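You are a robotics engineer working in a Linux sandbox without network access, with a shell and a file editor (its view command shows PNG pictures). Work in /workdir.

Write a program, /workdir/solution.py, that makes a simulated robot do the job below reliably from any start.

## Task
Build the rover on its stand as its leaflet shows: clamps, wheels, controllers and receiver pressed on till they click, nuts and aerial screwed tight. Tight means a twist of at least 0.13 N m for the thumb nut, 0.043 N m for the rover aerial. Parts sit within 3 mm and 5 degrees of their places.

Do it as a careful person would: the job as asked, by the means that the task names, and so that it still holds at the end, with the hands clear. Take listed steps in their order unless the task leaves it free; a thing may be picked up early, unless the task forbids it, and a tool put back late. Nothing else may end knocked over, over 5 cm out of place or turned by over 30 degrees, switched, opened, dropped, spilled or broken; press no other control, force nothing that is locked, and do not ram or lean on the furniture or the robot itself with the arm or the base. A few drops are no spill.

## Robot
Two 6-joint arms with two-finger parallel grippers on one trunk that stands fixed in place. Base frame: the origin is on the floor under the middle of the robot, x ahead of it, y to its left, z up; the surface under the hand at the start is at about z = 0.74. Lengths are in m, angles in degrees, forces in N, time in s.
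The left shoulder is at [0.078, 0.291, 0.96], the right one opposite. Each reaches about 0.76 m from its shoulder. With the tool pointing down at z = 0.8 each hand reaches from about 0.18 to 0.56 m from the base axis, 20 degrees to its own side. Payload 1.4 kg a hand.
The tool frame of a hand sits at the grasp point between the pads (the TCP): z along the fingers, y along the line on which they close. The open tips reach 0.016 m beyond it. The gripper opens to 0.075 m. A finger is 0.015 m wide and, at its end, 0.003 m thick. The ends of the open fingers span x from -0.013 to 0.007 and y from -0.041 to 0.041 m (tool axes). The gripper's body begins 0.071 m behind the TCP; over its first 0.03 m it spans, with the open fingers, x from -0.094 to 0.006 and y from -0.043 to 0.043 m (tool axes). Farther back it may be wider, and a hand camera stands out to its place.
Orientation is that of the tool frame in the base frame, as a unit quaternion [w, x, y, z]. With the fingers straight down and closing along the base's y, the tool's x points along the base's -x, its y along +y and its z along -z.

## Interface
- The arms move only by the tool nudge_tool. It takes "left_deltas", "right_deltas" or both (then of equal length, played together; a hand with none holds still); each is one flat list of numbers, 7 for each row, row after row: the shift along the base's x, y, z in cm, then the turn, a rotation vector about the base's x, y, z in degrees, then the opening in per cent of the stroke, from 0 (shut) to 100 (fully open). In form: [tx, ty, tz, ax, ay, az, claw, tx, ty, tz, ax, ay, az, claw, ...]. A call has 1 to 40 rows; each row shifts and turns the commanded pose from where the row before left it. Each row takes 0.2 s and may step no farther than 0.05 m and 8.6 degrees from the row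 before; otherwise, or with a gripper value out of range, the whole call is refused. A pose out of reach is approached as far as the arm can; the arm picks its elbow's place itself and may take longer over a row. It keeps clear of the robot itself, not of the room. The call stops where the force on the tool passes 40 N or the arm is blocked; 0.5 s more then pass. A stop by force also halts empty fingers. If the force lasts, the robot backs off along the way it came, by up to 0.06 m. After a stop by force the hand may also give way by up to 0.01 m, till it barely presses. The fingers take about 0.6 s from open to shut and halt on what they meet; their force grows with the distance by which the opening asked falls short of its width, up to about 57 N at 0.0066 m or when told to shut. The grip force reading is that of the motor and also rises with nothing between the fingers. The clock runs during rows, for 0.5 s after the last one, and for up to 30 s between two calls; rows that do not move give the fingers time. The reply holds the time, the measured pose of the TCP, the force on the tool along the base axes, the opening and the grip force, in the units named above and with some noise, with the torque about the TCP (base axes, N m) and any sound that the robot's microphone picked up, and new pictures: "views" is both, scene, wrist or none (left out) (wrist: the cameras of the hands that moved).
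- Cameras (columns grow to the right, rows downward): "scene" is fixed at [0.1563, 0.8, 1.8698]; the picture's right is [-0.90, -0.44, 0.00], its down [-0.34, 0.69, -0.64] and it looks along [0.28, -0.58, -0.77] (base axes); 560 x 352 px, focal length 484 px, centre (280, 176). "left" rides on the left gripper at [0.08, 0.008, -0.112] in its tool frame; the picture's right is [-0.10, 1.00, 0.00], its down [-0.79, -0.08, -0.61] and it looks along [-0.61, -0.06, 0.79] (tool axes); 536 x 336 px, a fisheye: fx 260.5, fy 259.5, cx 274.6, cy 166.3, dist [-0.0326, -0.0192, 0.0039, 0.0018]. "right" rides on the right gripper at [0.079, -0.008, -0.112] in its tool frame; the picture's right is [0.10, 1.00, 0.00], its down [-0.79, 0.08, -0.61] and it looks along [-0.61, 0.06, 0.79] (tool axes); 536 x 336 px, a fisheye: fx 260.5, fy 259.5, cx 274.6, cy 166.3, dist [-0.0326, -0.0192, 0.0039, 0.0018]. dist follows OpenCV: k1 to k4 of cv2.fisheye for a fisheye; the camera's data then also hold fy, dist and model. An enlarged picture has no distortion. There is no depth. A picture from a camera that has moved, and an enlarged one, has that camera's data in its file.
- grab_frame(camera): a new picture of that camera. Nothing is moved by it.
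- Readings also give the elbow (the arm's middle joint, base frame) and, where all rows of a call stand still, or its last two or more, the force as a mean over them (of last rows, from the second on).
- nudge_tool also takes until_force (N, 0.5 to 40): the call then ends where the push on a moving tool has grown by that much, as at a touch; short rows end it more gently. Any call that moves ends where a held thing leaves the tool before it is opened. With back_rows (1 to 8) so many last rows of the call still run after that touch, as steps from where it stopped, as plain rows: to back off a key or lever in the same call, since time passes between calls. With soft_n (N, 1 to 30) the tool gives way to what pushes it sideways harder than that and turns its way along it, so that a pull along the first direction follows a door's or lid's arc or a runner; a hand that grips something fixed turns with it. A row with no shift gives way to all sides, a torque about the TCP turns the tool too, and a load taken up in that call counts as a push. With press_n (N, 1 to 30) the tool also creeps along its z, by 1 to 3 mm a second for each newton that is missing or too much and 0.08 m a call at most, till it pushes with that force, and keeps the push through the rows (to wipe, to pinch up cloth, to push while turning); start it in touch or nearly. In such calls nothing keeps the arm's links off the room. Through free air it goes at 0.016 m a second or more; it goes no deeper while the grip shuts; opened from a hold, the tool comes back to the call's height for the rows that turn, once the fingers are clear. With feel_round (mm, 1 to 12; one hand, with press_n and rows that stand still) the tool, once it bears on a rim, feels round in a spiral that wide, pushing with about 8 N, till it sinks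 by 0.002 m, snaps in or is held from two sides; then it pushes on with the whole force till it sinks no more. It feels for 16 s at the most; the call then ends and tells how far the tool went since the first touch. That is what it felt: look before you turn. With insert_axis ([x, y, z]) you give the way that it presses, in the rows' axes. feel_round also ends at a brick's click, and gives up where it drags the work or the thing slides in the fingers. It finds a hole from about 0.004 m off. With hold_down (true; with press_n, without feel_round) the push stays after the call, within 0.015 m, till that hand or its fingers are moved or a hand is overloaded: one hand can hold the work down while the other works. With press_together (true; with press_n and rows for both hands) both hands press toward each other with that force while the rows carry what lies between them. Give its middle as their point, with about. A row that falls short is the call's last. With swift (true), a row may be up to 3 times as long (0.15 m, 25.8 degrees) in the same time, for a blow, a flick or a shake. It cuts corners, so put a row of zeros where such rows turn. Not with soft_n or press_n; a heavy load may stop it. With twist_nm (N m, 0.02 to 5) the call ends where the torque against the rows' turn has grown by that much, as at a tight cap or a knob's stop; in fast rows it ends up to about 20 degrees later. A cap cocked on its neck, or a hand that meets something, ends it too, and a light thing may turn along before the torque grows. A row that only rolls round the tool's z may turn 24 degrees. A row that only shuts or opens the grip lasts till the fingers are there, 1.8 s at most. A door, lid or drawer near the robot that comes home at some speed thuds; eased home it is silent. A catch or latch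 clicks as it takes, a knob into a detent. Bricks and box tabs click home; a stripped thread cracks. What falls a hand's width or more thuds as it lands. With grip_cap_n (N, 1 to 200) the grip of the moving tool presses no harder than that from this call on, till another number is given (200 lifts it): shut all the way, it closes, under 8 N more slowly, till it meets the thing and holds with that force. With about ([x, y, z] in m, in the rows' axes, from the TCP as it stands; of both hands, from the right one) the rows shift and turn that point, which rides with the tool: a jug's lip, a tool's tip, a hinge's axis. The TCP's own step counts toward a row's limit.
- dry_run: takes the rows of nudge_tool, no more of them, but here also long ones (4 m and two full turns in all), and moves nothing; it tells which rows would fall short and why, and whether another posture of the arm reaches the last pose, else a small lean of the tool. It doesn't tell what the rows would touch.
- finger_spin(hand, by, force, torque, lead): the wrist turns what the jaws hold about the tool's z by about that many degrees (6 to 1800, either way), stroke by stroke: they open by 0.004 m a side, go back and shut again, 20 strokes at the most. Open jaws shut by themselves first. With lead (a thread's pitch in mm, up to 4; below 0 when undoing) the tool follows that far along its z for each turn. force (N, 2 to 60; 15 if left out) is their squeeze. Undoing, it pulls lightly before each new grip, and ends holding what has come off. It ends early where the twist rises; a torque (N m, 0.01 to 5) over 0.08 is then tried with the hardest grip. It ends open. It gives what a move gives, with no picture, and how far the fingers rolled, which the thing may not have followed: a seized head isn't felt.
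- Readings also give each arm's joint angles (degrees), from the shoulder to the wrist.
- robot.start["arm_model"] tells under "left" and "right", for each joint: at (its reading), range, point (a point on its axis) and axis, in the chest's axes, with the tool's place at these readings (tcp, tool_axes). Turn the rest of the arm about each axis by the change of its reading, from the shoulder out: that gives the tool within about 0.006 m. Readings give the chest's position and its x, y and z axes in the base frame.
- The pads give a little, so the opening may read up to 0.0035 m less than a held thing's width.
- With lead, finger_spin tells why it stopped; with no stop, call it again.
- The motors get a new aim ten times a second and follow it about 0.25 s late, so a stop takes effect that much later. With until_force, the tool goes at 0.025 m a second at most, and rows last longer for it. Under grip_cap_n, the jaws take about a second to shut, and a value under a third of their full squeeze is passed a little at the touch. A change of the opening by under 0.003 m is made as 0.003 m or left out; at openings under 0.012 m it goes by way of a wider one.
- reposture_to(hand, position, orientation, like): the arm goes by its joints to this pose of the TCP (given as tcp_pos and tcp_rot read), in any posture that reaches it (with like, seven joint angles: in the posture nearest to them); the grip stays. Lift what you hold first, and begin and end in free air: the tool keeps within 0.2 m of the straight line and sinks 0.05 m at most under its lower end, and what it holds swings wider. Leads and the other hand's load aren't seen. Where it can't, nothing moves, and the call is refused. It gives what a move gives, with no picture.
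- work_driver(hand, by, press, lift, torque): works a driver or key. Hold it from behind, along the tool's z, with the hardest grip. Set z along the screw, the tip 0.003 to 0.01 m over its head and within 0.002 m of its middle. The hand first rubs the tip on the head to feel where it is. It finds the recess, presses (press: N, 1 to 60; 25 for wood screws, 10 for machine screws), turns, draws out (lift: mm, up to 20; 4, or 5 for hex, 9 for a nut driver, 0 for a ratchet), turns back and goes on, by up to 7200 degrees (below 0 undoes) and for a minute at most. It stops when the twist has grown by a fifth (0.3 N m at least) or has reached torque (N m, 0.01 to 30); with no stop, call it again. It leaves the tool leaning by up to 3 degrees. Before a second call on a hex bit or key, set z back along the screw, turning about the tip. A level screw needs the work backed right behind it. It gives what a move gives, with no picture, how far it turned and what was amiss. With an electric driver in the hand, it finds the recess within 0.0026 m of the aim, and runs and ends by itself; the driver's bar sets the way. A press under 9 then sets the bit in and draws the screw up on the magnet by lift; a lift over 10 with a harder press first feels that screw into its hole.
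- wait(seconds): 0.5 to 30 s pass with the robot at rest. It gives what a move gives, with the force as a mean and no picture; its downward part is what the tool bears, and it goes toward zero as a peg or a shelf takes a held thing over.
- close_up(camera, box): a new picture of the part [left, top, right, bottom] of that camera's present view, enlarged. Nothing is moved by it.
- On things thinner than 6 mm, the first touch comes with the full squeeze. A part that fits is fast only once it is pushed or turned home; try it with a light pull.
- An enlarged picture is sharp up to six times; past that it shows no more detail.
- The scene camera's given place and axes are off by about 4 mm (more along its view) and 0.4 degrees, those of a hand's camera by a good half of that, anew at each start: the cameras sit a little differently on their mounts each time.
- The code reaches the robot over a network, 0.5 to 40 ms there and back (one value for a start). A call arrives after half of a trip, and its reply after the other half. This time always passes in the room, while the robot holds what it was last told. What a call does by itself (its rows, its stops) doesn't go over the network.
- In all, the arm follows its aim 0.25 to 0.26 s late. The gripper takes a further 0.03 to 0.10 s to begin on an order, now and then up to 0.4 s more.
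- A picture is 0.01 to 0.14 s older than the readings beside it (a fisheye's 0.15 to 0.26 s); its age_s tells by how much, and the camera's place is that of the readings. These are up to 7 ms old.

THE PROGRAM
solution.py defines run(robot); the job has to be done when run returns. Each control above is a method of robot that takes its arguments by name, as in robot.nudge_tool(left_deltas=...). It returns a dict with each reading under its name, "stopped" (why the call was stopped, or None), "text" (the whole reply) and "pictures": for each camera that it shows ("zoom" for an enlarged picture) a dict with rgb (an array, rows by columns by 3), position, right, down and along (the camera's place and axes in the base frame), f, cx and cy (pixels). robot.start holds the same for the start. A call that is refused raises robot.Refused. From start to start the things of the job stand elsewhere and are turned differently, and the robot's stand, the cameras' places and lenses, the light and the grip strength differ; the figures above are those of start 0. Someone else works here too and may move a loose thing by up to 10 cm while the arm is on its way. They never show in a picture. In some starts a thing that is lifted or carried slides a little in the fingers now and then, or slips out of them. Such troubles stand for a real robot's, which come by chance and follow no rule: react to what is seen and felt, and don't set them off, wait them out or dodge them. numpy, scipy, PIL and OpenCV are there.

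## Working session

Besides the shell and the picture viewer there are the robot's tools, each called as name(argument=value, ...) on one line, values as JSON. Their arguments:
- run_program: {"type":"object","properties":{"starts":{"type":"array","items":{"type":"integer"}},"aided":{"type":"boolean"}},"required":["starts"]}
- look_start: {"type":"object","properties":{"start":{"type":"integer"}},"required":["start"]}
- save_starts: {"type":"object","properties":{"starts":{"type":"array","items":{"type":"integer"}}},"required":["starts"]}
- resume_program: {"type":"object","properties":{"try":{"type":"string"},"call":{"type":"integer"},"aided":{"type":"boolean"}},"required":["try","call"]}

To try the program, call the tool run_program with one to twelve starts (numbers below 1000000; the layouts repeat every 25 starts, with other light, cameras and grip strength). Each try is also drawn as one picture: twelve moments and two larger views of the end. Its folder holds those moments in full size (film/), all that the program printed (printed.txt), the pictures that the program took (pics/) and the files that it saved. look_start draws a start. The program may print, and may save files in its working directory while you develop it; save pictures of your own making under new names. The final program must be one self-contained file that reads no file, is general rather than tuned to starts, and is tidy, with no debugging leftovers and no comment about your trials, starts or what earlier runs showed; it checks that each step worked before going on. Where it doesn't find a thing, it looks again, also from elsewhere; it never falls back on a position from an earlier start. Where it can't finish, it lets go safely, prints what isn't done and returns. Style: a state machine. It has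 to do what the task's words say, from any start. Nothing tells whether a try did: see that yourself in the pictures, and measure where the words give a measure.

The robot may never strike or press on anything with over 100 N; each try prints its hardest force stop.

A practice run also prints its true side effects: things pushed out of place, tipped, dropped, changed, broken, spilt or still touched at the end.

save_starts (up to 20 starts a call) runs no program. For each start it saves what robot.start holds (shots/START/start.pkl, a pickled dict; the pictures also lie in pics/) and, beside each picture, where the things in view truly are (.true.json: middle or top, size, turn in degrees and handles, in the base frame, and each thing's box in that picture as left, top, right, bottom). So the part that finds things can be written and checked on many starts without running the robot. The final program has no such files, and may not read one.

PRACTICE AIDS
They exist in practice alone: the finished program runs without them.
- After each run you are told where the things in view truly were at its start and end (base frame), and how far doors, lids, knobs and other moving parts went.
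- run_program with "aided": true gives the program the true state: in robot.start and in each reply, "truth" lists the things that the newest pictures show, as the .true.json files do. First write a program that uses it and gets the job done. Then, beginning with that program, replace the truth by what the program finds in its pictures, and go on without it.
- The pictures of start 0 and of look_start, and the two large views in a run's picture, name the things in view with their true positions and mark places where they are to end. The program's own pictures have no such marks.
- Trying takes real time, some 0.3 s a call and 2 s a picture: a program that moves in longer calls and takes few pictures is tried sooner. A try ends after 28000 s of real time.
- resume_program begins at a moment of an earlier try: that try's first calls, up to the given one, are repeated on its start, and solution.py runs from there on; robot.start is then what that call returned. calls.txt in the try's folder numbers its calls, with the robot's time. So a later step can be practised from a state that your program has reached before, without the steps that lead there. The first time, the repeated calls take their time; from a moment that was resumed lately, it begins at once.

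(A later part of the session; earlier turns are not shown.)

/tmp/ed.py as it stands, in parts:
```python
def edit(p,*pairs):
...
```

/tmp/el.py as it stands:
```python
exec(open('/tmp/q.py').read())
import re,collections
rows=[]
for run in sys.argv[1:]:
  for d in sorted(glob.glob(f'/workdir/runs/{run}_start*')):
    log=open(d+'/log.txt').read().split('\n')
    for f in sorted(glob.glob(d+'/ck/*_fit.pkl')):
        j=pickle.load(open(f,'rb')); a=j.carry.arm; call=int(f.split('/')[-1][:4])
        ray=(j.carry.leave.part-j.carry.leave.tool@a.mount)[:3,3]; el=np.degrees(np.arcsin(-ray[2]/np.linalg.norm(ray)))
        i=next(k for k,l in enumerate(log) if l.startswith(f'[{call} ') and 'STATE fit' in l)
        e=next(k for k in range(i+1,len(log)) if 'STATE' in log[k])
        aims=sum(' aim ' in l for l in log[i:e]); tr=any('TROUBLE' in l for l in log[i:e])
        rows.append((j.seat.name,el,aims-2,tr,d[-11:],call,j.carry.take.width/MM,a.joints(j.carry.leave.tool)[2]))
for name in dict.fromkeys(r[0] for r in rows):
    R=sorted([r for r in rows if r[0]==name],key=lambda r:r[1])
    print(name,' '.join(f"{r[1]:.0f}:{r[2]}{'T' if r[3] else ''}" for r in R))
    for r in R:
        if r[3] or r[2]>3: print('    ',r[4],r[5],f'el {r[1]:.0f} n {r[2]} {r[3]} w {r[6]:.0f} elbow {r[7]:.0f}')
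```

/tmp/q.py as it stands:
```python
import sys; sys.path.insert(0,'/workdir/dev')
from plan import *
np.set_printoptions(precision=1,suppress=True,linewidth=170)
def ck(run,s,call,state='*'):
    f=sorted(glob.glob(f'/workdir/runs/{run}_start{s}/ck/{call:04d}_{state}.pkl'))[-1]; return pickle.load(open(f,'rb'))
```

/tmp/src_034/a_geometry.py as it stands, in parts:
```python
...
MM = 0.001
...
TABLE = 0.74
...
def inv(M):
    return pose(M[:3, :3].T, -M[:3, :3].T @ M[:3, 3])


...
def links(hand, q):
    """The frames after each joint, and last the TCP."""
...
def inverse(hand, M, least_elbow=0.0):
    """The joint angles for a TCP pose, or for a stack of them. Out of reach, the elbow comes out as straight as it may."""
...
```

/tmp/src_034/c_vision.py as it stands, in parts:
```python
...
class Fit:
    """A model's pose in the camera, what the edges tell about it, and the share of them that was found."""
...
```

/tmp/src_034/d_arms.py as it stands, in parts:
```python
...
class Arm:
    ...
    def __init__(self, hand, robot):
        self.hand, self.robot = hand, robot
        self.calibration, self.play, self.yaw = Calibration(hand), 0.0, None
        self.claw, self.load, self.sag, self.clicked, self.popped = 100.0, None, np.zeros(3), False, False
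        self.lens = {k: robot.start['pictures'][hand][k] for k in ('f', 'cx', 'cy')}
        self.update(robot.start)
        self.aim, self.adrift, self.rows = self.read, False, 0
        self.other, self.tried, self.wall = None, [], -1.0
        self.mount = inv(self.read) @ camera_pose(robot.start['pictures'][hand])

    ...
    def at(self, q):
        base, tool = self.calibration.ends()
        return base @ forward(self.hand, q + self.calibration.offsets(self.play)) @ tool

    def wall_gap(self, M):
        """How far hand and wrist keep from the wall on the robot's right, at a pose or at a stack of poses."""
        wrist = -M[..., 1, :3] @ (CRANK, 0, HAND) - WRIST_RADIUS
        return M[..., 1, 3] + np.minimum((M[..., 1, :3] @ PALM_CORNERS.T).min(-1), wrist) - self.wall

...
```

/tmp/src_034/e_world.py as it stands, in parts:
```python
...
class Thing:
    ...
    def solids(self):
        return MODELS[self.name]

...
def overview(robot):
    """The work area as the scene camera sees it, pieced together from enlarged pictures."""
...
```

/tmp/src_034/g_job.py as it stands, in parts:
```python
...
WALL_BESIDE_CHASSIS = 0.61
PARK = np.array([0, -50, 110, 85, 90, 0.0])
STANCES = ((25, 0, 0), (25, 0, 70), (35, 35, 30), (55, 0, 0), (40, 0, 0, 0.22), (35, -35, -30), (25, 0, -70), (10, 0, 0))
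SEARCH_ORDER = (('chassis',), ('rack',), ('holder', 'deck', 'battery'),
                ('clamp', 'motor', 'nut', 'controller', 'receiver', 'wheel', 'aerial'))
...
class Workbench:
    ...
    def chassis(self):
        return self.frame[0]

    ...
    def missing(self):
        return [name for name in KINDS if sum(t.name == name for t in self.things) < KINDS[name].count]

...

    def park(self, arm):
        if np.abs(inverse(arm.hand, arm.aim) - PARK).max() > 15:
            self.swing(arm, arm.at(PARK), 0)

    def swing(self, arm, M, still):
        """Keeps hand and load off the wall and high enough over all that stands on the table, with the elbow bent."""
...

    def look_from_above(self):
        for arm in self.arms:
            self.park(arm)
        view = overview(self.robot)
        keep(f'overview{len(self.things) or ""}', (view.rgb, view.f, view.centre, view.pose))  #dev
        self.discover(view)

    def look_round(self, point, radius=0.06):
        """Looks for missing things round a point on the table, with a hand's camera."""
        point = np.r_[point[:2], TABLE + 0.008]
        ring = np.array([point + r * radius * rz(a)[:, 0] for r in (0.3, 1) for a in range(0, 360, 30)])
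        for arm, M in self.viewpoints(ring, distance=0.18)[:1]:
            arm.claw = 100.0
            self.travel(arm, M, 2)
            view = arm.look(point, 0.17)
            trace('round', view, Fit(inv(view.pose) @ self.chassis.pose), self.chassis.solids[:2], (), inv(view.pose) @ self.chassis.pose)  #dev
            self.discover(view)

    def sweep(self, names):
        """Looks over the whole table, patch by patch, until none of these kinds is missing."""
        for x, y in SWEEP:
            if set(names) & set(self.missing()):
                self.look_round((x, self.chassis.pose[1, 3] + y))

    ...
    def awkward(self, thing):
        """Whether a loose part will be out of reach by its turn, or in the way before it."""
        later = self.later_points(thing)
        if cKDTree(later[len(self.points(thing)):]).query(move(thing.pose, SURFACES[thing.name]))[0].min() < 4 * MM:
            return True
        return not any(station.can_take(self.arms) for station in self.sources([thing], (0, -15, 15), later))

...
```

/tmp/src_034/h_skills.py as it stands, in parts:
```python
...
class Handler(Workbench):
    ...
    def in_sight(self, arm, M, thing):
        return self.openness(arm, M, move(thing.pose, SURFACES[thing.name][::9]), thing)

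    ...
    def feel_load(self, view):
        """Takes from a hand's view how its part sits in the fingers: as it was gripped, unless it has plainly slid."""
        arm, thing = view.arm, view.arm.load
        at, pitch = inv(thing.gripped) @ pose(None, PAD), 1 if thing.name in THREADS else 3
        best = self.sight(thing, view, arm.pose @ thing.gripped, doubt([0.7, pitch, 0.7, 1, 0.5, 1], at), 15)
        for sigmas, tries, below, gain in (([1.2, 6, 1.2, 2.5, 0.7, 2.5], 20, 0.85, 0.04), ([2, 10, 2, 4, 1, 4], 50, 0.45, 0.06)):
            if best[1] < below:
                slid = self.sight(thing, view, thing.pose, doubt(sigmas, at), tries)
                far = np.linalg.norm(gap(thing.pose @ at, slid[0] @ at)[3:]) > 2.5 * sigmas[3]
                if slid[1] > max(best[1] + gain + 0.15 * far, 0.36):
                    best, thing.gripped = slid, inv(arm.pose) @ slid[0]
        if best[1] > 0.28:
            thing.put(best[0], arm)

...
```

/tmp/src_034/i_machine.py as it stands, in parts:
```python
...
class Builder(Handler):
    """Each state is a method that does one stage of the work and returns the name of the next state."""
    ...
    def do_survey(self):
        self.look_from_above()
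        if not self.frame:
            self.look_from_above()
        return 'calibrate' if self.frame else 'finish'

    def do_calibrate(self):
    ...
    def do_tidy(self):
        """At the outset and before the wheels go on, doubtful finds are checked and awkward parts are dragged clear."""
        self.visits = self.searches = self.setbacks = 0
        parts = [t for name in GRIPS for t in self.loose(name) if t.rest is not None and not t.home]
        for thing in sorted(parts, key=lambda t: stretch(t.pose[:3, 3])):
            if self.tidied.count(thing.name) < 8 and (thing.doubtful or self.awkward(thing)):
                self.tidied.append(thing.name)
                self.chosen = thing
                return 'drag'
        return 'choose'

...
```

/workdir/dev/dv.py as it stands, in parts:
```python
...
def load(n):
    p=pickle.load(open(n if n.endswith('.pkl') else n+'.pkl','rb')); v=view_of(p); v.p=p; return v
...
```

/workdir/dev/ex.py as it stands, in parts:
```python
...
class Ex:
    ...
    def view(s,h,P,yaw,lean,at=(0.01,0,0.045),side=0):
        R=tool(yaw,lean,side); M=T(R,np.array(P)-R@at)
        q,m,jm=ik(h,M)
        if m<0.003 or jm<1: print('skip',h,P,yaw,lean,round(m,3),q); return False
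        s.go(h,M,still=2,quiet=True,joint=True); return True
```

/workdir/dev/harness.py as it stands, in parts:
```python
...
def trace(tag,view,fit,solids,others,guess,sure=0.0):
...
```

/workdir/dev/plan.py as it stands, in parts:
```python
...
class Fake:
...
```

View /tmp/a.png

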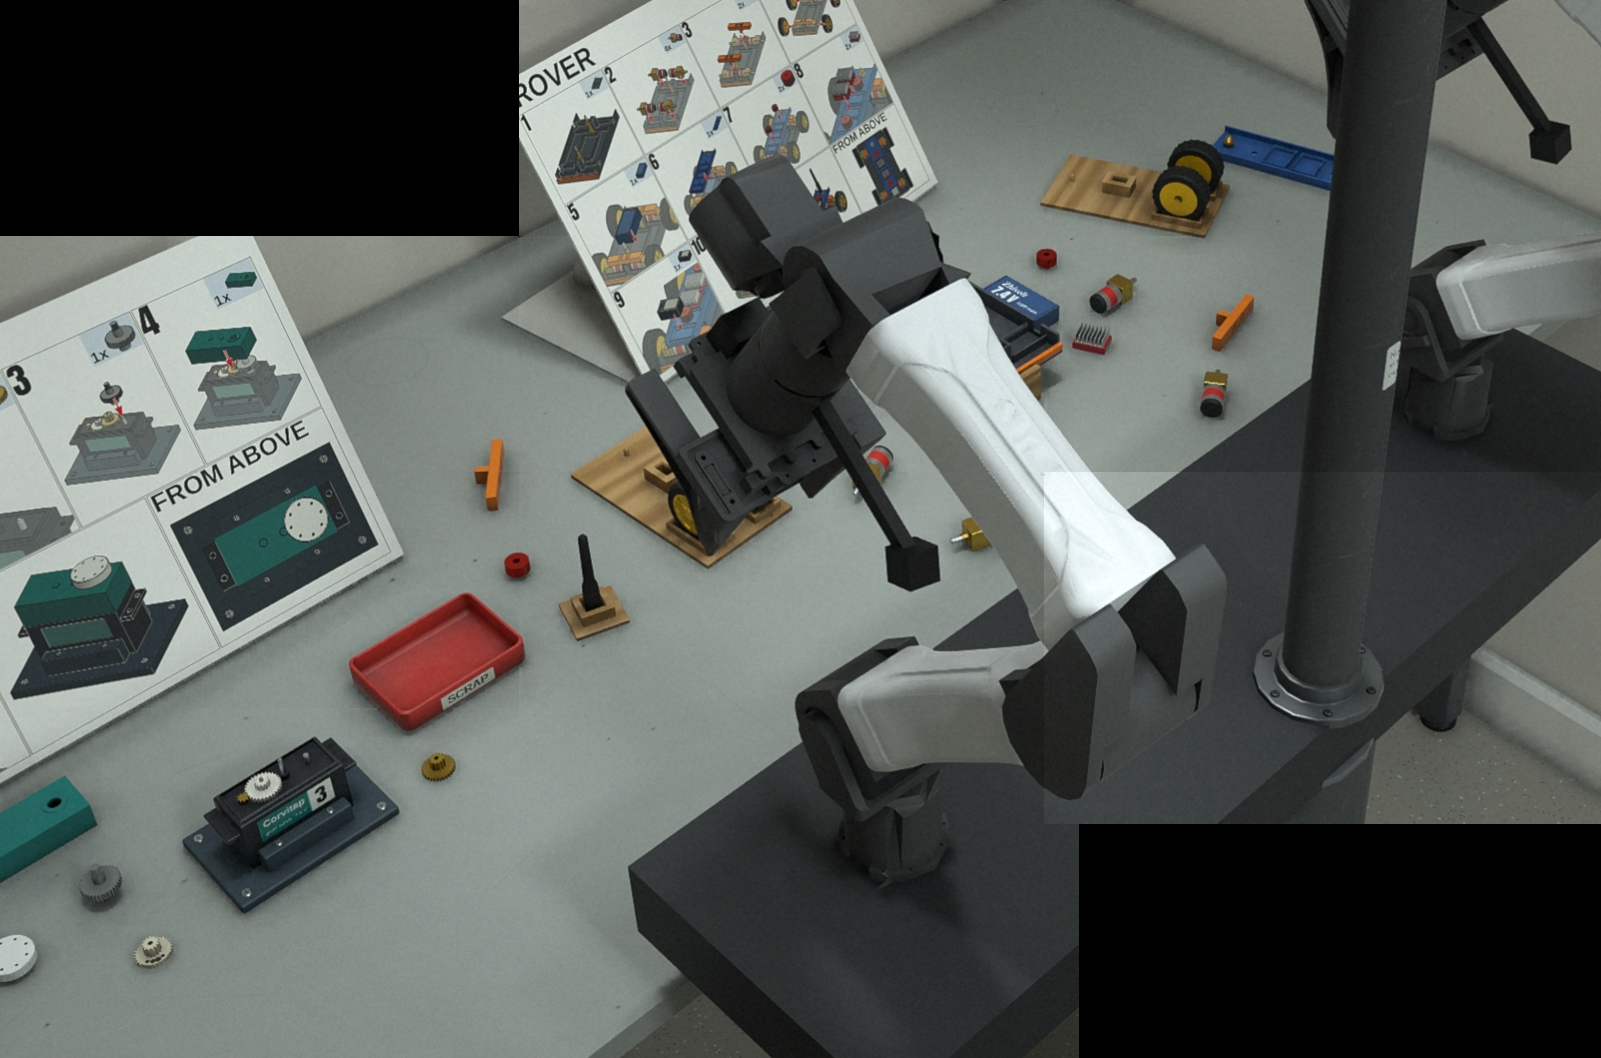

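```bash
cd /workdir; grep -nE "found nut|stopped|TROUBLE|STATE (search|recover|tidy|drag)" runs/034_start104/log.txt | cut -c1-200; grep -E "found" runs/034_start104/log.txt | grep -v see | head -30 | cut -c1-100; python -c "
import pickle;from PIL import Image
Image.fromarray(pickle.load(open('/workdir/runs/034_start104/overview.pkl','rb'))[0]).save('/tmp/a.png')"; ls runs/034_start104/tr | grep round | grep jpg | tr '\n' ' '
```

```text
7:[8 6s]    found nut [362.72 344.81 739.81] 0.96
55:[96 196s] STATE tidy None None
56:[96 196s] STATE drag None None
60:[99 202s] STATE tidy None None
119:[144 287s]    ! nudge_tool stopped: stopped in row 1 (right hand): the force on the tool passed its limit at 40 N (the readings are from after the stop); the commanded pose is now the measured one
130:[156 301s]    ! nudge_tool stopped: stopped in row 1 (right hand): the force on the tool passed its limit at 40 N (the readings are from after the stop); the commanded pose is now the measured one
131:[156 301s] TROUBLE the right arm stopped in row 1 (right hand): the force on the tool passed its limit at 40 N (the readings are from after the stop); the commanded pose is now the measured one 
132:[156 301s] STATE recover 1 motor
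133:[159 305s]    ! nudge_tool stopped: stopped in row 3 (right hand): the force on the tool passed its limit at 40 N (the readings are from after the stop); the commanded pose is now the measured one
134:[159 305s] TROUBLE the right arm stopped in row 3 (right hand): the force on the tool passed its limit at 40 N (the readings are from after the stop); the commanded pose is now the measured one 
135:[159 305s] STATE recover 1 motor
382:[403 691s] STATE tidy None None
728:[793 1374s]    ! nudge_tool stopped: stopped in row 11 (left hand): the torque grew by the amount asked; the commanded pose is now the measured one
729:[793 1374s]    stroke grip 50 w 18.0 at [ 0.78 -1.02 -0.05] end 10 13 [-0.34 -0.32  0.11  1.37 -3.03 -0.15] T [ 0.16 -0.03  0.  ] stopped in row 11 (left hand): the torque grew by the amount asked
731:[798 1380s]    ! nudge_tool stopped: stopped in row 3 (left hand): the torque grew by the amount asked; the commanded pose is now the measured one
732:[798 1380s]    stroke grip 50 w 18.5 at [0.74 0.52 0.28] end 1 13 [-0.14 -0.63  2.48  1.16  0.39  0.23] T [-0.07 -0.16 -0.09] stopped in row 3 (left hand): the torque grew by the amount asked; the
742:[803 1384s] STATE search 13 nut
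771:[858 1468s] STATE search 14 controller
773:[860 1472s]    found nut [ 567.28 -521.02  739.55] 0.83
979:[1096 1867s]    ! nudge_tool stopped: stopped in row 3 (left hand): the torque grew by the amount asked; the commanded pose is now the measured one
980:[1096 1867s]    stroke grip 28 w 11.9 at [-0.17  0.12 -0.19] end 2 9 [ 0.1   0.09 -2.78 -0.6   0.05 -0.76] T [-0.07 -0.13 -0.11] stopped in row 3 (left hand): the torque grew by the amount asked; 
982:[1101 1873s]    ! nudge_tool stopped: stopped in row 2 (left hand): the torque grew by the amount asked; the commanded pose is now the measured one
983:[1101 1873s]    stroke grip 28 w 11.7 at [ 0.9  -0.25 -1.68] end 0 9 [-0.23 -0.19 -1.15  1.27 -0.87 -0.9 ] T [-0.12 -0.18 -0.05] stopped in row 2 (left hand): the torque grew by the amount asked; 
[8 6s]    found chassis [556.16  15.42 773.33] 0.64
[8 6s]    found rack [ 501.31 -303.49  740.02] 0.66
[8 6s]    found rack [509.81 315.77 739.8 ] 0.51
[8 6s]    found holder [483.03 459.14 740.5 ] 0.92
[8 6s]    found deck [ 621.09 -417.28  739.94] 0.5
[8 6s]    found nut [362.72 344.81 739.81] 0.96
[8 6s]    found receiver [380.66 162.47 740.34] 0.78
[8 6s]    found motor [ 514.07 -190.07  749.74] 0.68
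[8 6s]    found clamp [ 324.86 -217.7   747.91] 0.65
[8 6s]    found motor [522.97 155.29 750.11] 0.62
[8 6s]    found motor [428.8  108.86 750.04] 0.62
[8 6s]    found motor [ 581.81 -176.64  749.73] 0.59
[8 6s]    found controller [ 376.16 -379.8   739.99] 0.58
[8 6s]    found controller [ 571.21 -541.66  739.82] 0.53
[55 133s]    found battery [625.99 150.64 739.52] 0.73
[55 133s]    found clamp [720.44 410.68 747.91] 0.45
[860 1472s]    found nut [ 567.28 -521.02  739.55] 0.83
[871 1484s]    found controller [ 664.68 -189.92  739.84] 0.66
0055_round.jpg 0057_round.jpg 0059_round.jpg 0061_round.jpg 0063_round.jpg 0066_round.jpg 0068_round.jpg 0070_round.jpg 0073_round.jpg 0077_round.jpg 0079_round.jpg 0081_round.jpg 0084_round.jpg 0086_round.jpg 0089_round.jpg 0092_round.jpg 0094_round.jpg 0096_round.jpg 0813_round.jpg 0815_round.jpg 0818_round.jpg 0820_round.jpg 0822_round.jpg 0824_round.jpg 0826_round.jpg 0828_round.jpg 0831_round.jpg 0835_round.jpg 0837_round.jpg 0839_round.jpg 0841_round.jpg 0843_round.jpg 0846_round.jpg 0849_round.jpg 0851_round.jpg 0853_round.jpg 0860_round.jpg 0869_round.jpg 0871_round.jpg 
```

View /tmp/a.png

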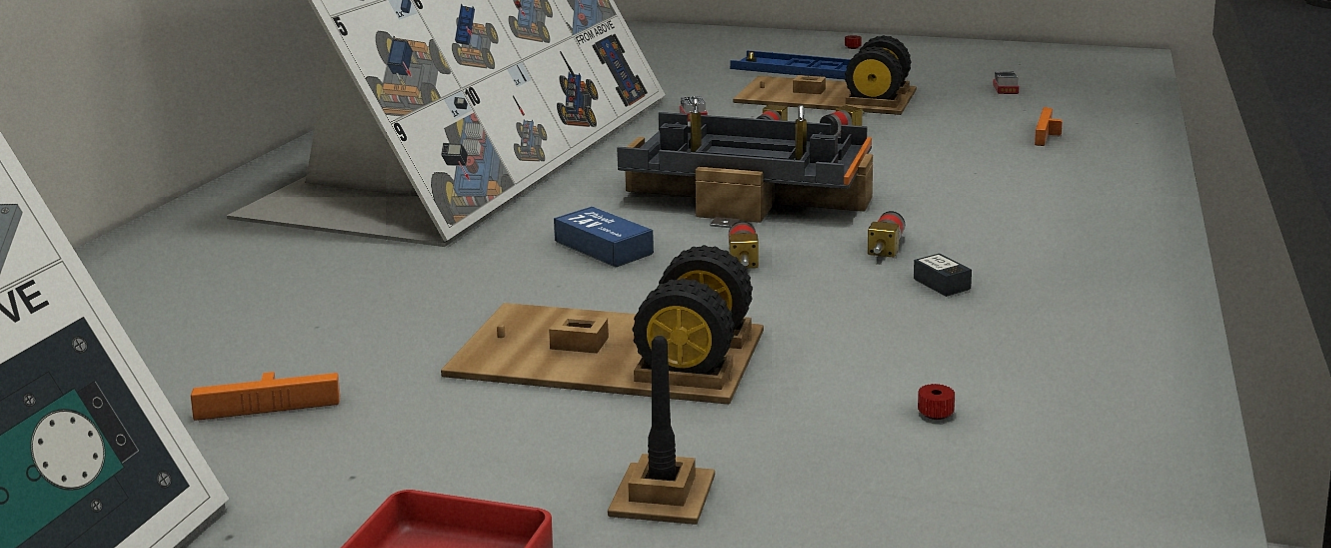

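```bash
cd /workdir; sed -n 95,150p runs/034_start104/log.txt | cut -c1-150; sed -n '143,160p' runs/034_start104/calls.txt | cut -c1-200
```

```text
[125 245s]   see chassis found 0.61 sure 0.0 surprise 0.5 moved [ 0.25  0.04 -0.06 -0.54  1.77  0.83]
[125 245s]    aim -0.76 [ 0.75 -1.85  0.  ] room 31.11 3.35
[128 252s] STATE check 0 motor
[129 252s]   see chassis found 0.72 sure 0.0 surprise 3.3 moved [-0.12 -0.04 -0.22 -0.25 -0.85  0.39]
[129 252s]   see motor found 0.83 sure 0.78 surprise 0.2 moved [-0.13 -0.15  0.08 -0.01  0.26  0.47]
[129 252s]    MISFIT motor [-0.01  0.25  0.5 ] 0.15 0.78
[129 252s] STATE accept 0 motor
[129 252s] STATE choose 0 motor
[129 252s] STATE plan 1 motor
[129 252s]    ROUTE right 5.0  0.97 [ 514.07 -190.07  749.74]
[129 252s] STATE inspect 1 motor
[132 264s]   see wheel found 0.68 sure 0.5 surprise 3.0 moved [ 0.43 -0.01  1.03 -0.07  9.01 -1.58]
[132 264s]   see wheel found 0.68 sure 0.5 surprise 1.7 moved [ 0.6   5.87  1.05 -0.25  8.93 -1.42]
[132 264s]    evidence wheel 1.5 0.49
[132 264s]   see motor found 0.86 sure 0.78 surprise 1.1 moved [-0.14  0.1   0.55 -0.86  5.95 -0.93]
[132 264s] STATE plan 1 motor
[132 264s]    ROUTE right 5.0  1.0 [ 513.21 -184.12  748.97]
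[132 264s] STATE take 1 motor
[135 270s]   see motor found 0.89 sure 0.83 surprise 1.7 moved [-0.22  0.13 -0.12 -0.06 -2.02 -0.82]
[138 275s]    grip 3.7 for 5.0 [-0.1   0.26 -0.04 -0.41 -1.04  0.31]
[141 278s]   see motor found 0.87 sure 0.39 surprise 0.3 moved [-0.24  0.04  0.13  0.02  0.27  0.29]
[141 278s]   see motor found 0.87 sure 0.4 surprise 0.1 moved [-0.27 -0.07  0.24  0.08  0.41  0.21]
[141 278s]   see motor found 0.88 sure 0.4 surprise 0.0 moved [-0.3  -0.08  0.21  0.03  0.32  0.25]
[141 278s] STATE fit 1 motor
[144 287s]    ! nudge_tool stopped: stopped in row 1 (right hand): the force on the tool passed its limit at 40 N (the readings are from after the sto
[147 288s]   see motor found 0.77 sure 0.35 surprise 3.1 moved [ 1.24  0.37 -0.32  0.74  0.36  0.98]
[147 288s]   see motor found 0.79 sure 0.38 surprise 7.5 moved [ 0.27  1.58  1.09  0.38 -2.54  1.55]
[147 288s]   see motor found 0.82 sure 0.34 surprise 4.9 moved [ 1.07  2.32  2.24  0.22 -1.54  0.86]
[147 288s]   see chassis found 0.68 sure 0.0 surprise 12.5 moved [ 0.29  0.09 -0.12 10.03  3.24  2.61]
[147 288s]    aim 24.86 [-24.23 -13.     0.01] room 4.62 4.31
[150 293s]   see motor found 0.86 sure 0.41 surprise 1.1 moved [0.92 0.14 0.23 0.14 0.79 0.62]
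[150 293s]   see motor found 0.88 sure 0.42 surprise 1.0 moved [-0.05 -0.31  0.53 -0.49  1.32 -0.8 ]
[150 293s]   see motor found 0.9 sure 0.43 surprise 0.5 moved [ 0.03 -0.4   0.64 -0.48  1.6  -0.94]
[150 293s]   see chassis found 0.45 sure 0.0 surprise 3.4 moved [-0.01  0.   -0.02 -3.97  1.63  3.81]
[150 293s]    aim 17.41 [-9.66 -5.76  0.  ] room 4.57 4.72
[156 301s]    ! nudge_tool stopped: stopped in row 1 (right hand): the force on the tool passed its limit at 40 N (the readings are from after the sto
[156 301s] TROUBLE the right arm stopped in row 1 (right hand): the force on the tool passed its limit at 40 N (the readings are from after the stop);
[156 301s] STATE recover 1 motor
[159 305s]    ! nudge_tool stopped: stopped in row 3 (right hand): the force on the tool passed its limit at 40 N (the readings are from after the sto
[159 305s] TROUBLE the right arm stopped in row 3 (right hand): the force on the tool passed its limit at 40 N (the readings are from after the stop);
[159 305s] STATE recover 1 motor
[163 311s]   see motor found 0.86 sure 0.39 surprise 0.4 moved [ 0.61 -0.61  0.06  0.17  0.32  0.65]
[163 311s]   see motor found 0.85 sure 0.39 surprise 0.3 moved [-0.26 -0.38 -0.16 -0.24 -0.2  -0.05]
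[163 311s]   see motor found 0.86 sure 0.39 surprise 0.2 moved [-0.35 -0.52 -0.19 -0.28 -0.26 -0.01]
[168 320s] STATE plan 1 motor
[168 320s]    ROUTE right 5.0  1.8 [ 515.71 -185.81  748.59]
[168 320s] STATE inspect 1 motor
[170 324s]   see wheel found 0.65 sure 0.5 surprise 1.7 moved [ 0.24  0.    0.92 -0.32  8.59 -1.06]
[170 324s]   see wheel found 0.67 sure 0.51 surprise 1.2 moved [ 0.43  3.24  0.84  0.05  8.77 -1.35]
[170 324s]    evidence wheel 1.5 0.7
[170 324s]   see motor found 0.86 sure 0.82 surprise 1.1 moved [-0.3   0.11 -0.1   0.05  1.   -0.89]
[170 324s] STATE plan 1 motor
[170 324s]    ROUTE right 5.0  1.85 [ 515.76 -184.81  749.01]
[170 324s] STATE take 1 motor
[173 330s]   see motor found 0.86 sure 0.79 surprise 1.5 moved [-0.26  0.03 -0.08 -0.34 -0.17 -1.41]
[175 334s]    grip 3.5 for 5.0 [-0.11  0.05 -0.11  0.78  0.15  0.23]
143 285.6 s nudge_tool
144 286.6 s nudge_tool
145 287.3 s reposture_to
146 288.0 s nudge_tool
147 288.0 s close_up
148 292.8 s nudge_tool
149 293.4 s nudge_tool
150 293.4 s close_up
151 297.6 s nudge_tool
152 298.3 s nudge_tool
153 299.1 s nudge_tool
154 299.8 s nudge_tool
155 300.5 s nudge_tool
156 301.4 s nudge_tool
157 302.1 s reposture_to
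158 303.3 s nudge_tool
159 304.8 s nudge_tool
160 305.5 s reposture_to
```

```bash
cd /workdir; python /tmp/el.py 034 2>&1 | tail -30 | cut -c1-200; grep -nE "stopped: stopped in row . .left hand.: the force|TROUBLE" runs/034_start99/log.txt | cut -c1-120
```

```text
motor 12:1 17:1 21:1 21:1 21:1 22:1 22:1 22:1 23:1 23:1 23:1 23:1 23:1 23:0T 23:1 24:1 24:1 24:1 24:1 31:1 31:1 32:1 32:1 32:1 32:1 32:1 32:1 34:1 40:1 42:1 45:1 45:1 45:1 45:1 48:1 53:1 53:1 54:1 54:
     34_start104 141 el 23 n 0 True w 5 elbow 36
clamp 1:1 3:1 4:1 5:1 5:1 8:1 9:1 9:2 9:1 9:1 9:1 9:1 9:1 10:1 10:1 10:1 11:1 11:1 14:1 14:6T 14:3 15:1 15:1
     034_start99 411 el 14 n 6 True w 9 elbow 75
wheel 8:1 8:1 12:1 13:1 13:1 18:1 18:1 18:1 18:1 18:1 18:1 18:1 18:1 18:1 18:1 18:1 18:1 18:1 18:1 18:1 18:1 18:1 26:1 26:1 31:1 31:1 31:1 31:1 35:1 35:1 35:2 40:1 40:1 44:1 44:1 44:1 44:1 44:1 44:1 4
battery 13:2 13:6T 24:1 27:1 28:1 28:1 28:1 28:1 28:1 36:1 37:1 41:1
     34_start108 582 el 13 n 6 True w 35 elbow 96
deck 11:2 11:1 11:1 20:2 21:1 21:1 30:1 30:1 30:1 39:1 40:1
nut 12:1 12:1 12:1 12:1 12:1 17:1 17:1 17:1 17:1 22:1 22:1 22:1 22:1 27:1 31:1 31:1 31:1 32:1 36:1 41:1 45:1
controller 9:2 14:1 19:1 19:1 19:4 23:1 24:1 24:1 24:1 28:1 28:1 28:1 28:1 28:1 28:1 28:1 28:1 37:1 38:1 42:1 42:1 47:1
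     034_start99 1191 el 19 n 4 False w 20 elbow 42
receiver 13:2 22:1 32:1 32:1 32:1 32:3 32:1 32:1 41:1 45:1 46:1
aerial 11:1 11:1 11:1 11:1 11:1 16:1 16:1 16:1 20:1 25:1 30:1
376:[375 772s]    ! nudge_tool stopped: stopped in row 1 (left hand): the force on the tool passed its limit at 40 N (th
377:[375 772s] TROUBLE the left arm stopped in row 1 (left hand): the force on the tool passed its limit at 40 N (the re
482:[560 974s] TROUBLE the clamp does not go into its seat 
```

```bash
cd /workdir; awk -F'[][ ]' '$2>=400 && $2<=470' runs/034_start99/log.txt | cut -c1-140 | head -60; echo; awk -F'[][ ]' '$2>=565 && $2<=640' runs/034_start108/log.txt | cut -c1-140 | head -60
```

```text
[403 817s]   see nut found 0.95 sure 0.68 surprise 1.1 moved [-0.05  0.26  3.29  0.08 -2.01 -0.69]
[403 817s]   see clamp found 0.97 sure 0.89 surprise 4.8 moved [-0.24  0.78  0.84 -0.62  2.85  0.41]
[403 817s]    evidence clamp 2.38 0.7
[403 817s] STATE plan 5 clamp
[403 817s]    ROUTE right 8.8  0.6 [ 439.4  -146.22  748.41]
[403 817s] STATE take 5 clamp
[406 821s]   see clamp found 0.95 sure 0.91 surprise 17.4 moved [-0.84  1.45 -0.31 -0.09  0.2  -0.07]
[406 821s]    evidence clamp 2.2 0.76
[408 825s]    grip 8.2 for 8.8 [-0.14 -0.09 -0.05  0.91  0.11 -0.13]
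[411 828s]   see clamp found 0.97 sure 0.81 surprise 5.9 moved [-0.56  1.51 -0.21 -0.08 -0.64 -0.09]
[411 828s]   see clamp found 0.97 sure 0.81 surprise 1.3 moved [-0.33  1.07 -0.18  0.   -0.62  0.08]
[411 828s] STATE fit 5 clamp
[413 833s]   see clamp found 0.93 sure 0.7 surprise 22.6 moved [ 1.79 -1.05 11.5   4.83 -0.38 -1.72]
[413 833s]   see clamp found 0.95 sure 0.7 surprise 7.5 moved [ 1.87 -0.08 12.93  5.05  0.15 -1.7 ]
[413 833s]   see chassis found 0.63 sure 0.0 surprise 8.3 moved [ 0.24 -0.02 -0.17 -1.71  0.51 -0.51]
[413 833s]    aim 34.88 [ 7.36 -0.84  0.  ] room 9.15 5.33
[416 837s]   see clamp found 0.72 sure 0.61 surprise 1.7 moved [ 0.04  0.4  -0.88  0.04 -0.47  0.39]
[416 837s]   see clamp found 0.82 sure 0.68 surprise 13.2 moved [-0.39  1.81 -4.62 -6.34  1.87  2.63]
[416 837s]   see chassis found 0.61 sure 0.0 surprise 12.3 moved [ 0.06 -0.   -0.31 -1.16 -1.37  1.  ]
[416 837s]    aim 10.72 [-5.15  2.82  0.  ] room 12.42 1.9
[421 843s]      advance 6.38 [1.38 0.18 0.  ]
[422 844s]      pushed  (3,) 6.16 [1.5  0.62 0.  ]
[423 846s]      advance 6.06 [0.84 0.33 0.  ]
[424 846s]      pushed  (3,) 5.57 [1.02 0.59 0.  ]
[428 850s]      advance 7.93 [1.41 2.25 0.  ]
[429 851s]      pushed  (3,) 5.56 [1.19 1.87 0.  ]
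[430 852s]      advance 6.2 [1.02 1.53 0.  ]
[431 853s]      pushed  (3,) 5.31 [1.12 1.74 0.  ]
[434 856s]      advance 6.51 [1.12 1.8  0.  ]
[435 857s]      pushed  (3,) 6.26 [1.41 2.02 0.  ]
[438 858s]   see clamp found 0.77 sure 0.62 surprise 3.1 moved [-0.26  0.05  1.23 -0.59  0.05  0.18]
[438 858s]   see clamp found 0.62 sure 0.5 surprise 6.7 moved [-1.33  1.35 -6.95  1.97 -0.79 -1.13]
[438 858s]   see chassis found 0.61 sure 0.0 surprise 0.4 moved [ 0.14  0.01 -0.29 -1.2  -0.43 -0.01]
[438 858s]    aim 7.09 [0.53 0.52 0.  ] room 11.64 1.78
[442 865s]      advance 7.21 [0.7  2.16 0.  ]
[443 866s]      pushed  (3,) 6.95 [0.7  2.15 0.  ]
[448 870s]      advance 6.19 [0.63 0.66 0.  ]
[449 871s]      pushed  (3,) 5.53 [0.57 0.89 0.  ]
[450 872s]      advance 5.82 [0.33 1.18 0.  ]
[451 873s]      pushed  (3,) 3.91 [-0.12  0.77  0.  ]
[454 876s]      advance 7.05 [0.77 1.26 0.  ]
[455 877s]      pushed  (3,) 6.69 [0.53 1.08 0.  ]
[458 879s]   see clamp found 0.81 sure 0.65 surprise 8.8 moved [ 0.29 -0.23  3.77 -1.53  0.09  0.24]
[458 879s]   see clamp found 0.74 sure 0.59 surprise 1.8 moved [ 0.63  0.6   3.31 -1.51  0.08  0.04]
[458 879s]   see chassis found 0.51 sure 0.0 surprise 0.2 moved [ 0.08  0.01 -0.11  0.55 -1.2  -0.11]
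[458 879s]    aim 7.45 [-1.68  2.04  0.  ] room 10.02 1.12
[463 886s]      advance 7.36 [0.16 0.41 0.  ]
[464 887s]      pushed  (3,) 7.3 [0.06 0.31 0.  ]

[566 982s]    vice [-0.29  0.29 -0.25  0.47 -0.59  0.53] 37.18 38.2 [  7.34 -29.63  17.18]
[567 988s]    TEXT heard: snap
[567 988s]    squeezed [-0.12  0.12 -0.62  1.2  -0.36  0.79] 28.3 True
[570 992s] STATE check 9 wheel
[571 992s]   see chassis found 0.67 sure 0.0 surprise 26.8 moved [ 0.04 -0.16  0.71 -0.05  0.64  0.44]
[571 992s]   see wheel found 0.78 sure 0.72 surprise 1.6 moved [ 0.28  0.1   0.49 -0.38  0.57  0.54]
[571 992s]    MISFIT wheel [-0.37 -0.46  0.54] 0.56 0.72
[571 992s] STATE accept 9 wheel
[571 992s] STATE choose 9 wheel
[571 992s] STATE plan 10 battery
[571 992s]    ROUTE right 35.0  0.4 [ 686.79 -273.27  738.76]
[571 992s] STATE inspect 10 battery
[573 996s]   see battery found 0.99 sure 0.88 surprise 2.1 moved [-0.16 -0.22 -0.31 -2.12 -0.45 -0.88]
[573 996s] STATE plan 10 battery
[573 996s]    ROUTE right 35.0  0.4 [ 684.66 -273.72  739.12]
[573 996s] STATE take 10 battery
[576 1000s]   see battery found 0.96 sure 0.68 surprise 0.5 moved [-0.16 -0.13 -0.03 -0.83 -0.26 -0.04]
[579 1004s]    grip 34.0 for 35.0 [-0.01  0.13 -0.02  1.23  1.22  0.99]
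[582 1007s]   see battery found 0.97 sure 0.8 surprise 0.6 moved [-0.07 -0.03  0.16 -0.25  0.31 -0.14]
[582 1007s]   see battery found 0.97 sure 0.81 surprise 0.4 moved [-0.04 -0.03  0.33 -0.24  0.41 -0.14]
[582 1007s] STATE fit 10 battery
[584 1010s]   see battery found 0.89 sure 0.66 surprise 0.5 moved [-0.3   0.12  0.25 -0.35 -0.2  -0.26]
[584 1010s]   see battery found 0.89 sure 0.67 surprise 0.3 moved [ 0.04  0.44  0.42 -0.23 -0.24 -0.25]
[584 1010s]   see chassis found 0.76 sure 0.0 surprise 18.1 moved [-0.   -0.21  0.26  0.54 -2.57 -0.13]
[584 1010s]    aim 33.06 [-4.35  0.92  0.  ] room 52.4 2.87
[586 1014s]   see battery found 0.96 sure 0.26 surprise 0.2 moved [-0.04  0.61  0.09 -0.3   0.08  0.37]
[586 1014s]   see battery found 0.98 sure 0.27 surprise 0.2 moved [ 0.37  0.69 -0.07  0.18  0.23  0.74]
[586 1014s]   see battery found 0.97 sure 0.37 surprise 1.7 moved [ 0.05  9.47  0.76 -4.58 -0.33  2.55]
[586 1014s]   see chassis found 0.63 sure 0.0 surprise 2.4 moved [-0.    0.04  0.02 -0.31 -1.12  0.21]
[586 1014s]    aim 9.32 [-7.58 -0.31  0.  ] room 46.14 2.03
[590 1020s]      dipped [-2.64 -0.88  2.78]
[591 1021s]      cornered [-0.68  1.97  3.96]
[592 1023s]      flat [-0.69  0.1   0.71 -1.25  3.17  5.82]
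[593 1024s]      twisted [-0.15 -0.15  0.22 -0.85  1.07  5.49]
[596 1026s]   see battery found 0.0 sure 0.0 surprise 0.0 moved [0. 0. 0. 0. 0. 0.]
[596 1026s]   see battery found 0.0 sure 0.0 surprise 0.0 moved [0. 0. 0. 0. 0. 0.]
[596 1026s]   see battery found 0.0 sure 0.0 surprise 0.0 moved [0. 0. 0. 0. 0. 0.]
[596 1026s]   see chassis found 0.77 sure 0.0 surprise 22.0 moved [ 0.07  2.94  0.04  0.46 -0.27 -6.3 ]
[596 1026s]    aim 13.02 [-0.87 -0.45  0.  ] room 46.12 2.03
[602 1035s]      dipped [-0.83 -2.65 10.17]
[603 1036s]      cornered [-1.77  1.47 11.65]
[604 1038s]      flat [-1.62  0.18  0.24 -1.32  1.07 11.16]
[605 1039s]      twisted [-0.28 -0.09  0.23 -2.    1.97 10.04]
[608 1041s]   see battery found 0.0 sure 0.0 surprise 0.0 moved [0. 0. 0. 0. 0. 0.]
[608 1041s]   see battery found 0.0 sure 0.0 surprise 0.0 moved [0. 0. 0. 0. 0. 0.]
[608 1041s]   see battery found 0.0 sure 0.0 surprise 0.0 moved [0. 0. 0. 0. 0. 0.]
[608 1041s]   see chassis found 0.65 sure 0.0 surprise 5.4 moved [ 0.08  0.06  0.04 -1.44  1.08 -0.22]
[608 1041s]    aim 5.17 [ 0.49 -0.42  0.  ] room 46.02 2.03
[613 1046s]      advance 6.43 [ 1.12 -0.94  0.  ]
[614 1048s]      pushed  (3,) 6.42 [ 0.65 -0.88  0.  ]
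[617 1050s]      advance 6.65 [ 0.91 -0.56  0.  ]
[618 1051s]      pushed  (3,) 5.83 [ 0.29 -0.76  0.  ]
[620 1053s]      advance 6.85 [ 0.82 -0.39  0.  ]
[621 1054s]      pushed  (3,) 6.03 [ 0.23 -0.17  0.  ]
[624 1056s]   see battery found 0.0 sure 0.0 surprise 0.0 moved [0. 0. 0. 0. 0. 0.]
[624 1056s]   see battery found 0.0 sure 0.0 surprise 0.0 moved [0. 0. 0. 0. 0. 0.]
[624 1056s]   see battery found 0.0 sure 0.0 surprise 0.0 moved [0. 0. 0. 0. 0. 0.]
[624 1056s]   see chassis found 0.78 sure 0.0 surprise 10.2 moved [ 0.05  2.01 -0.29 -0.3   0.58 -4.2 ]
[624 1056s]    aim 11.12 [ 0.24 -0.26  0.  ] room 46.02 2.03
[630 1064s]      dipped [-3.07  0.36  5.99]
```

```bash
cd /workdir/runs/034_start108/tr; ls | grep -E "^05(8|9)" | grep jpg | tr '\n' ' '; python /tmp/crop.py 3 0584_battery.jpg 0586_battery.jpg 0586xx_battery.jpg 0586_chassis.jpg 0596_battery.jpg 0596_chassis.jpg; cat /tmp/crop.py
```

```text
0582_battery.jpg 0582x_battery.jpg 0584_battery.jpg 0584_chassis.jpg 0584x_battery.jpg 0586_battery.jpg 0586_chassis.jpg 0586x_battery.jpg 0586xx_battery.jpg 0596_battery.jpg 0596_chassis.jpg 0596x_battery.jpg 0596xx_battery.jpg import sys; sys.path.insert(0,'/workdir/dev')
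from harness import *
from i_machine import *
ims=[]
for f in sys.argv[2:]:
    t=pickle.load(open(f.replace('.jpg','.pkl'),'rb')); v=View(t['rgb'],t['f'],t['centre'],t['pose'])
    name=f.split('_')[-1].split('.')[0]
    uv=v.pixel(move(t['fit'],SURFACES[name])); c=uv.mean(0); h=np.ptp(uv,axis=0).max()*0.7
    im=Image.fromarray(t['rgb']).crop((int(c[0]-h),int(c[1]-h),int(c[0]+h),int(c[1]+h))).resize((320,320),Image.LANCZOS).rotate(180); ims.append(im)
n=int(sys.argv[1]); W=Image.new('RGB',(320*n,320*((len(ims)+n-1)//n)))
for i,im in enumerate(ims): W.paste(im,(320*(i%n),320*(i//n)))
W.save('/tmp/a.png')
```

View /tmp/a.png

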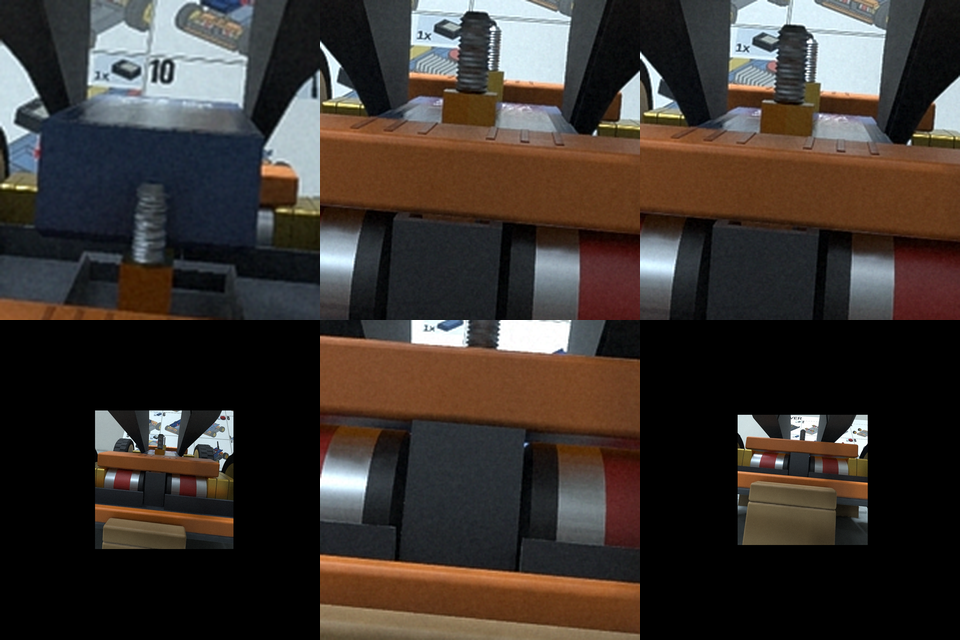

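```bash
cd /workdir/dev; grep -n "LOW\b.*=\|^HIGH\|def links" -A3 ../src/a_geometry.py | head -30; cat > /tmp/e11.py <<'EOF'
from ed import edit
edit('g_job.py',
("PARK = np.array([0, -50, 110, 85, 90, 0.0])\n","PARK = np.array([0, -50, 110, 85, 90, 0.0])\nBENCH_MIDDLE = np.array([0.56, -0.08])\n"),
(("    def look_from_above(self):","        view = overview"),'''    def step_aside(self, arm, choice):
        """Folds an arm up, turned so that it hides the least from the scene camera, or the next least."""
        eye = np.array(self.robot.start['pictures']['scene']['position'])

        def hiding(q):
            joints = [frame[:3, 3] for frame in (*links(arm.hand, q), arm.at(q))]
            body = np.vstack([np.linspace(a, b, 6) for a, b in zip(joints, joints[1:])])
            shadow = eye + (body - eye) * (eye[2] - TABLE) / np.maximum(eye[2] - body[:, 2:], MM)
            return abs(q[0]) / 1000 - min(np.linalg.norm(shadow[:, :2] - BENCH_MIDDLE, axis=1).min(), 0.4)

        postures = sorted((q for q in PARK + np.outer((0, -30, -55, 25), np.eye(6)[0]) if arm.wall_gap(arm.at(q)) > 0), key=hiding)
        self.park(arm, postures[choice % len(postures)])

    def look_from_above(self, choice=0):
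        for arm in self.arms:
            self.step_aside(arm, choice)
'''),
("""    def park(self, arm):
        if np.abs(inverse(arm.hand, arm.aim) - PARK).max() > 15:
            self.swing(arm, arm.at(PARK), 0)
""","""    def park(self, arm, posture=PARK):
        if np.abs(inverse(arm.hand, arm.aim) - posture).max() > 15:
            self.swing(arm, arm.at(posture), 0)
"""),
("""            trace('round', view, Fit(inv(view.pose) @ self.chassis.pose), self.chassis.solids[:2], (), inv(view.pose) @ self.chassis.pose)  #dev
""","""            self.frame and trace('round', view, Fit(inv(view.pose) @ self.chassis.pose), self.chassis.solids[:2], (), inv(view.pose) @ self.chassis.pose)  #dev
"""))
edit('d_arms.py',("None, [], -1.0","None, [], -0.56"))
edit('i_machine.py',
("""        self.look_from_above()
        if not self.frame:
            self.look_from_above()
        return 'calibrate' if self.frame else 'finish'
""","""        for choice in range(3):
            if not self.frame:
                self.look_from_above(choice)
        for y in (0, 0.1, -0.1):
            if not self.frame:
                self.look_round(BENCH_MIDDLE + (0, y))
        return 'calibrate' if self.frame else 'finish'
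"""),
("""            self.look_from_above()
        self.sweep(names)""","""            self.look_from_above(self.searches - 1)
        self.sweep(names)"""),
("""            if self.tidied.count(thing.name) < 8 and (thing.doubtful or self.awkward(thing)):
""","""            suspect = thing.doubtful or thing.spread > 5 and self.missing()
            if self.tidied.count(thing.name) < 8 and (suspect or self.awkward(thing)):
"""))
edit('h_skills.py',
("""        arm, thing = view.arm, view.arm.load
""","""        arm, thing = view.arm, view.arm.load
        if self.in_sight(arm, arm.pose, thing) < 0.15:
            return
"""))
EOF
python /tmp/e11.py; grep -n "def cast" -A22 ../src/c_vision.py; cat > /tmp/t7.py <<'EOF'
exec(open('/tmp/q.py').read())
w=Builder(Fake(0)); out=[]
w.park=lambda a,q: out.append(q[0])
for f in sorted(glob.glob('/workdir/runs/03[24]_start*/overview.pkl')+glob.glob('/workdir/runs/029_start*/overview.pkl')):
    P=pickle.load(open(f,'rb'))[3]; w.robot.start['pictures']['scene']['position']=P[:3,3]; out.clear()
    for k in range(3):
        for a in w.arms: w.step_aside(a,k)
    print(f[14:26],P[:3,3].round(2).tolist(),np.array(out).reshape(3,2).T.tolist())
EOF
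python /tmp/t7.py
```

```text
124:LOW = np.array([-75.0, -88, 22, -88, 2, -118])
125:HIGH = np.array([75.0, 118, 150, 88, 178, 118])
126-
127-
128-def shoulder(hand):
--
132:def links(hand, q):
133-    """The frames after each joint, and last the TCP."""
134-    s = SIDE[hand]
135-    steps = [pose(rz(-s * q[0]), shoulder(hand)), pose(ry(q[1]), (0.02, 0, 0)), pose(ry(q[2]), (0, 0, UPPER)),
101:def cast(bodies, rays):
102-    """Depth, normal and paint where camera rays (z = 1) first meet bodies: (solids, pose in the camera)."""
103-    depth, normal, paint = np.full(len(rays), 9.0), np.zeros((len(rays), 3)), np.full(len(rays), '', 'U8')
104-    unit = rays / np.linalg.norm(rays, axis=1)[:, None]
105-    for solids, M in bodies:
106-        eye, local = inv(M)[:3, 3], rays @ M[:3, :3]
107-        for s in solids:
108-            c = move(M, s.centre)
109-            near = np.nonzero(c @ c - (unit @ c) ** 2 < s.radius ** 2)[0]
110-            if len(near):
111-                slope = local[near] @ s.normals.T
112-                t = (s.offsets - s.normals @ eye) / np.where(np.abs(slope) < 1e-12, 1e-12, slope)
113-                enter = np.where(slope < 0, t, -np.inf)
114-                face, first = enter.argmax(1), enter.max(1)
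115-                hit = (first < np.where(slope >= 0, t, np.inf).min(1)) & (first > 0) & (first < depth[near] - 1e-6)
116-                k = near[hit]
117-                depth[k], normal[k], paint[k] = first[hit], s.normals[face[hit]] @ M[:3, :3].T, s.paint
118-    return depth, normal, paint
119-
120-
121-def across(view, M, points, tangents):
122-    """The pixels of edge points and the unit normals of their edges in the picture."""
123-    uv = view.pixel(move(M, points))
029_start75/ [0.15, 0.72, 1.94] [[0.0, 25.0, -30.0], [0.0, 25.0, -30.0]]
029_start76/ [0.06, 0.4, 1.71] [[0.0, 25.0, -30.0], [0.0, 25.0, -30.0]]
029_start77/ [0.2, 0.93, 1.1] [[0.0, 25.0, -30.0], [0.0, 25.0, -30.0]]
029_start78/ [0.13, -0.26, 1.84] [[0.0, 25.0, -30.0], [0.0, 25.0, -30.0]]
029_start79/ [0.21, 0.19, 1.96] [[0.0, 25.0, -30.0], [0.0, 25.0, -30.0]]
029_start80/ [0.21, -0.23, 1.89] [[0.0, 25.0, -30.0], [0.0, 25.0, -30.0]]
029_start81/ [0.3, 0.46, 1.69] [[0.0, 25.0, -30.0], [0.0, 25.0, -30.0]]
029_start82/ [0.03, 0.35, 1.75] [[0.0, 25.0, -30.0], [0.0, 25.0, -30.0]]
029_start83/ [0.17, 0.52, 1.71] [[0.0, 25.0, -30.0], [0.0, 25.0, -30.0]]
029_start84/ [0.24, 0.38, 1.7] [[0.0, 25.0, -30.0], [0.0, 25.0, -30.0]]
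029_start85/ [0.06, 0.55, 2.0] [[0.0, 25.0, -30.0], [0.0, 25.0, -30.0]]
029_start86/ [0.22, -0.36, 1.93] [[0.0, 25.0, -30.0], [0.0, 25.0, -30.0]]
032_start12/ [-0.01, 1.15, 1.34] [[0.0, 25.0, -30.0], [0.0, 25.0, -30.0]]
032_start13/ [0.17, -0.24, 1.86] [[0.0, 25.0, -30.0], [0.0, 25.0, -30.0]]
032_start14/ [0.04, 0.44, 1.74] [[0.0, 25.0, -30.0], [0.0, 25.0, -30.0]]
032_start15/ [0.07, 0.99, 1.66] [[25.0, 0.0, -55.0], [0.0, 25.0, -30.0]]
032_start16/ [0.24, 0.08, 1.86] [[0.0, 25.0, -30.0], [0.0, 25.0, -30.0]]
032_start17/ [0.3, -0.42, 1.92] [[0.0, 25.0, -30.0], [0.0, 25.0, -30.0]]
032_start18/ [0.1, 0.98, 1.57] [[25.0, 0.0, -30.0], [0.0, 25.0, -30.0]]
032_start19/ [0.08, 0.39, 1.78] [[0.0, 25.0, -30.0], [0.0, 25.0, -30.0]]
032_start20/ [-0.0, 0.88, 2.29] [[0.0, 25.0, -30.0], [0.0, 25.0, -30.0]]
032_start21/ [0.2, 0.06, 1.9] [[0.0, 25.0, -30.0], [0.0, 25.0, -30.0]]
032_start22/ [0.1, 0.67, 1.18] [[0.0, 25.0, -30.0], [0.0, 25.0, -30.0]]
032_start23/ [0.23, -0.52, 1.68] [[0.0, 25.0, -30.0], [0.0, 25.0, -30.0]]
034_start100 [0.38, 0.65, 1.56] [[0.0, 25.0, -30.0], [0.0, 25.0, -30.0]]
034_start101 [0.38, 0.77, 1.48] [[0.0, 25.0, -30.0], [0.0, 25.0, -30.0]]
034_start102 [0.29, -0.25, 1.95] [[0.0, 25.0, -30.0], [0.0, 25.0, -30.0]]
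034_start103 [0.02, -0.12, 1.82] [[0.0, 25.0, -30.0], [0.0, 25.0, -30.0]]
034_start104 [0.29, 1.02, 1.1] [[0.0, 25.0, -30.0], [0.0, 25.0, -30.0]]
034_start105 [0.02, 0.63, 1.08] [[0.0, 25.0, -30.0], [0.0, 25.0, -30.0]]
034_start106 [0.13, 0.56, 2.03] [[0.0, 25.0, -30.0], [0.0, 25.0, -30.0]]
034_start107 [-0.63, 0.89, 1.95] [[0.0, -30.0, 25.0], [0.0, 25.0, -30.0]]
034_start108 [0.09, 0.55, 1.64] [[0.0, 25.0, -30.0], [0.0, 25.0, -30.0]]
034_start109 [0.31, -0.39, 1.84] [[0.0, 25.0, -30.0], [0.0, 25.0, -30.0]]
034_start116 [0.1, 0.22, 1.74] [[0.0, 25.0, -30.0], [0.0, 25.0, -30.0]]
034_start99/ [-0.26, 0.91, 2.15] [[0.0, -30.0, 25.0], [0.0, 25.0, -30.0]]
```

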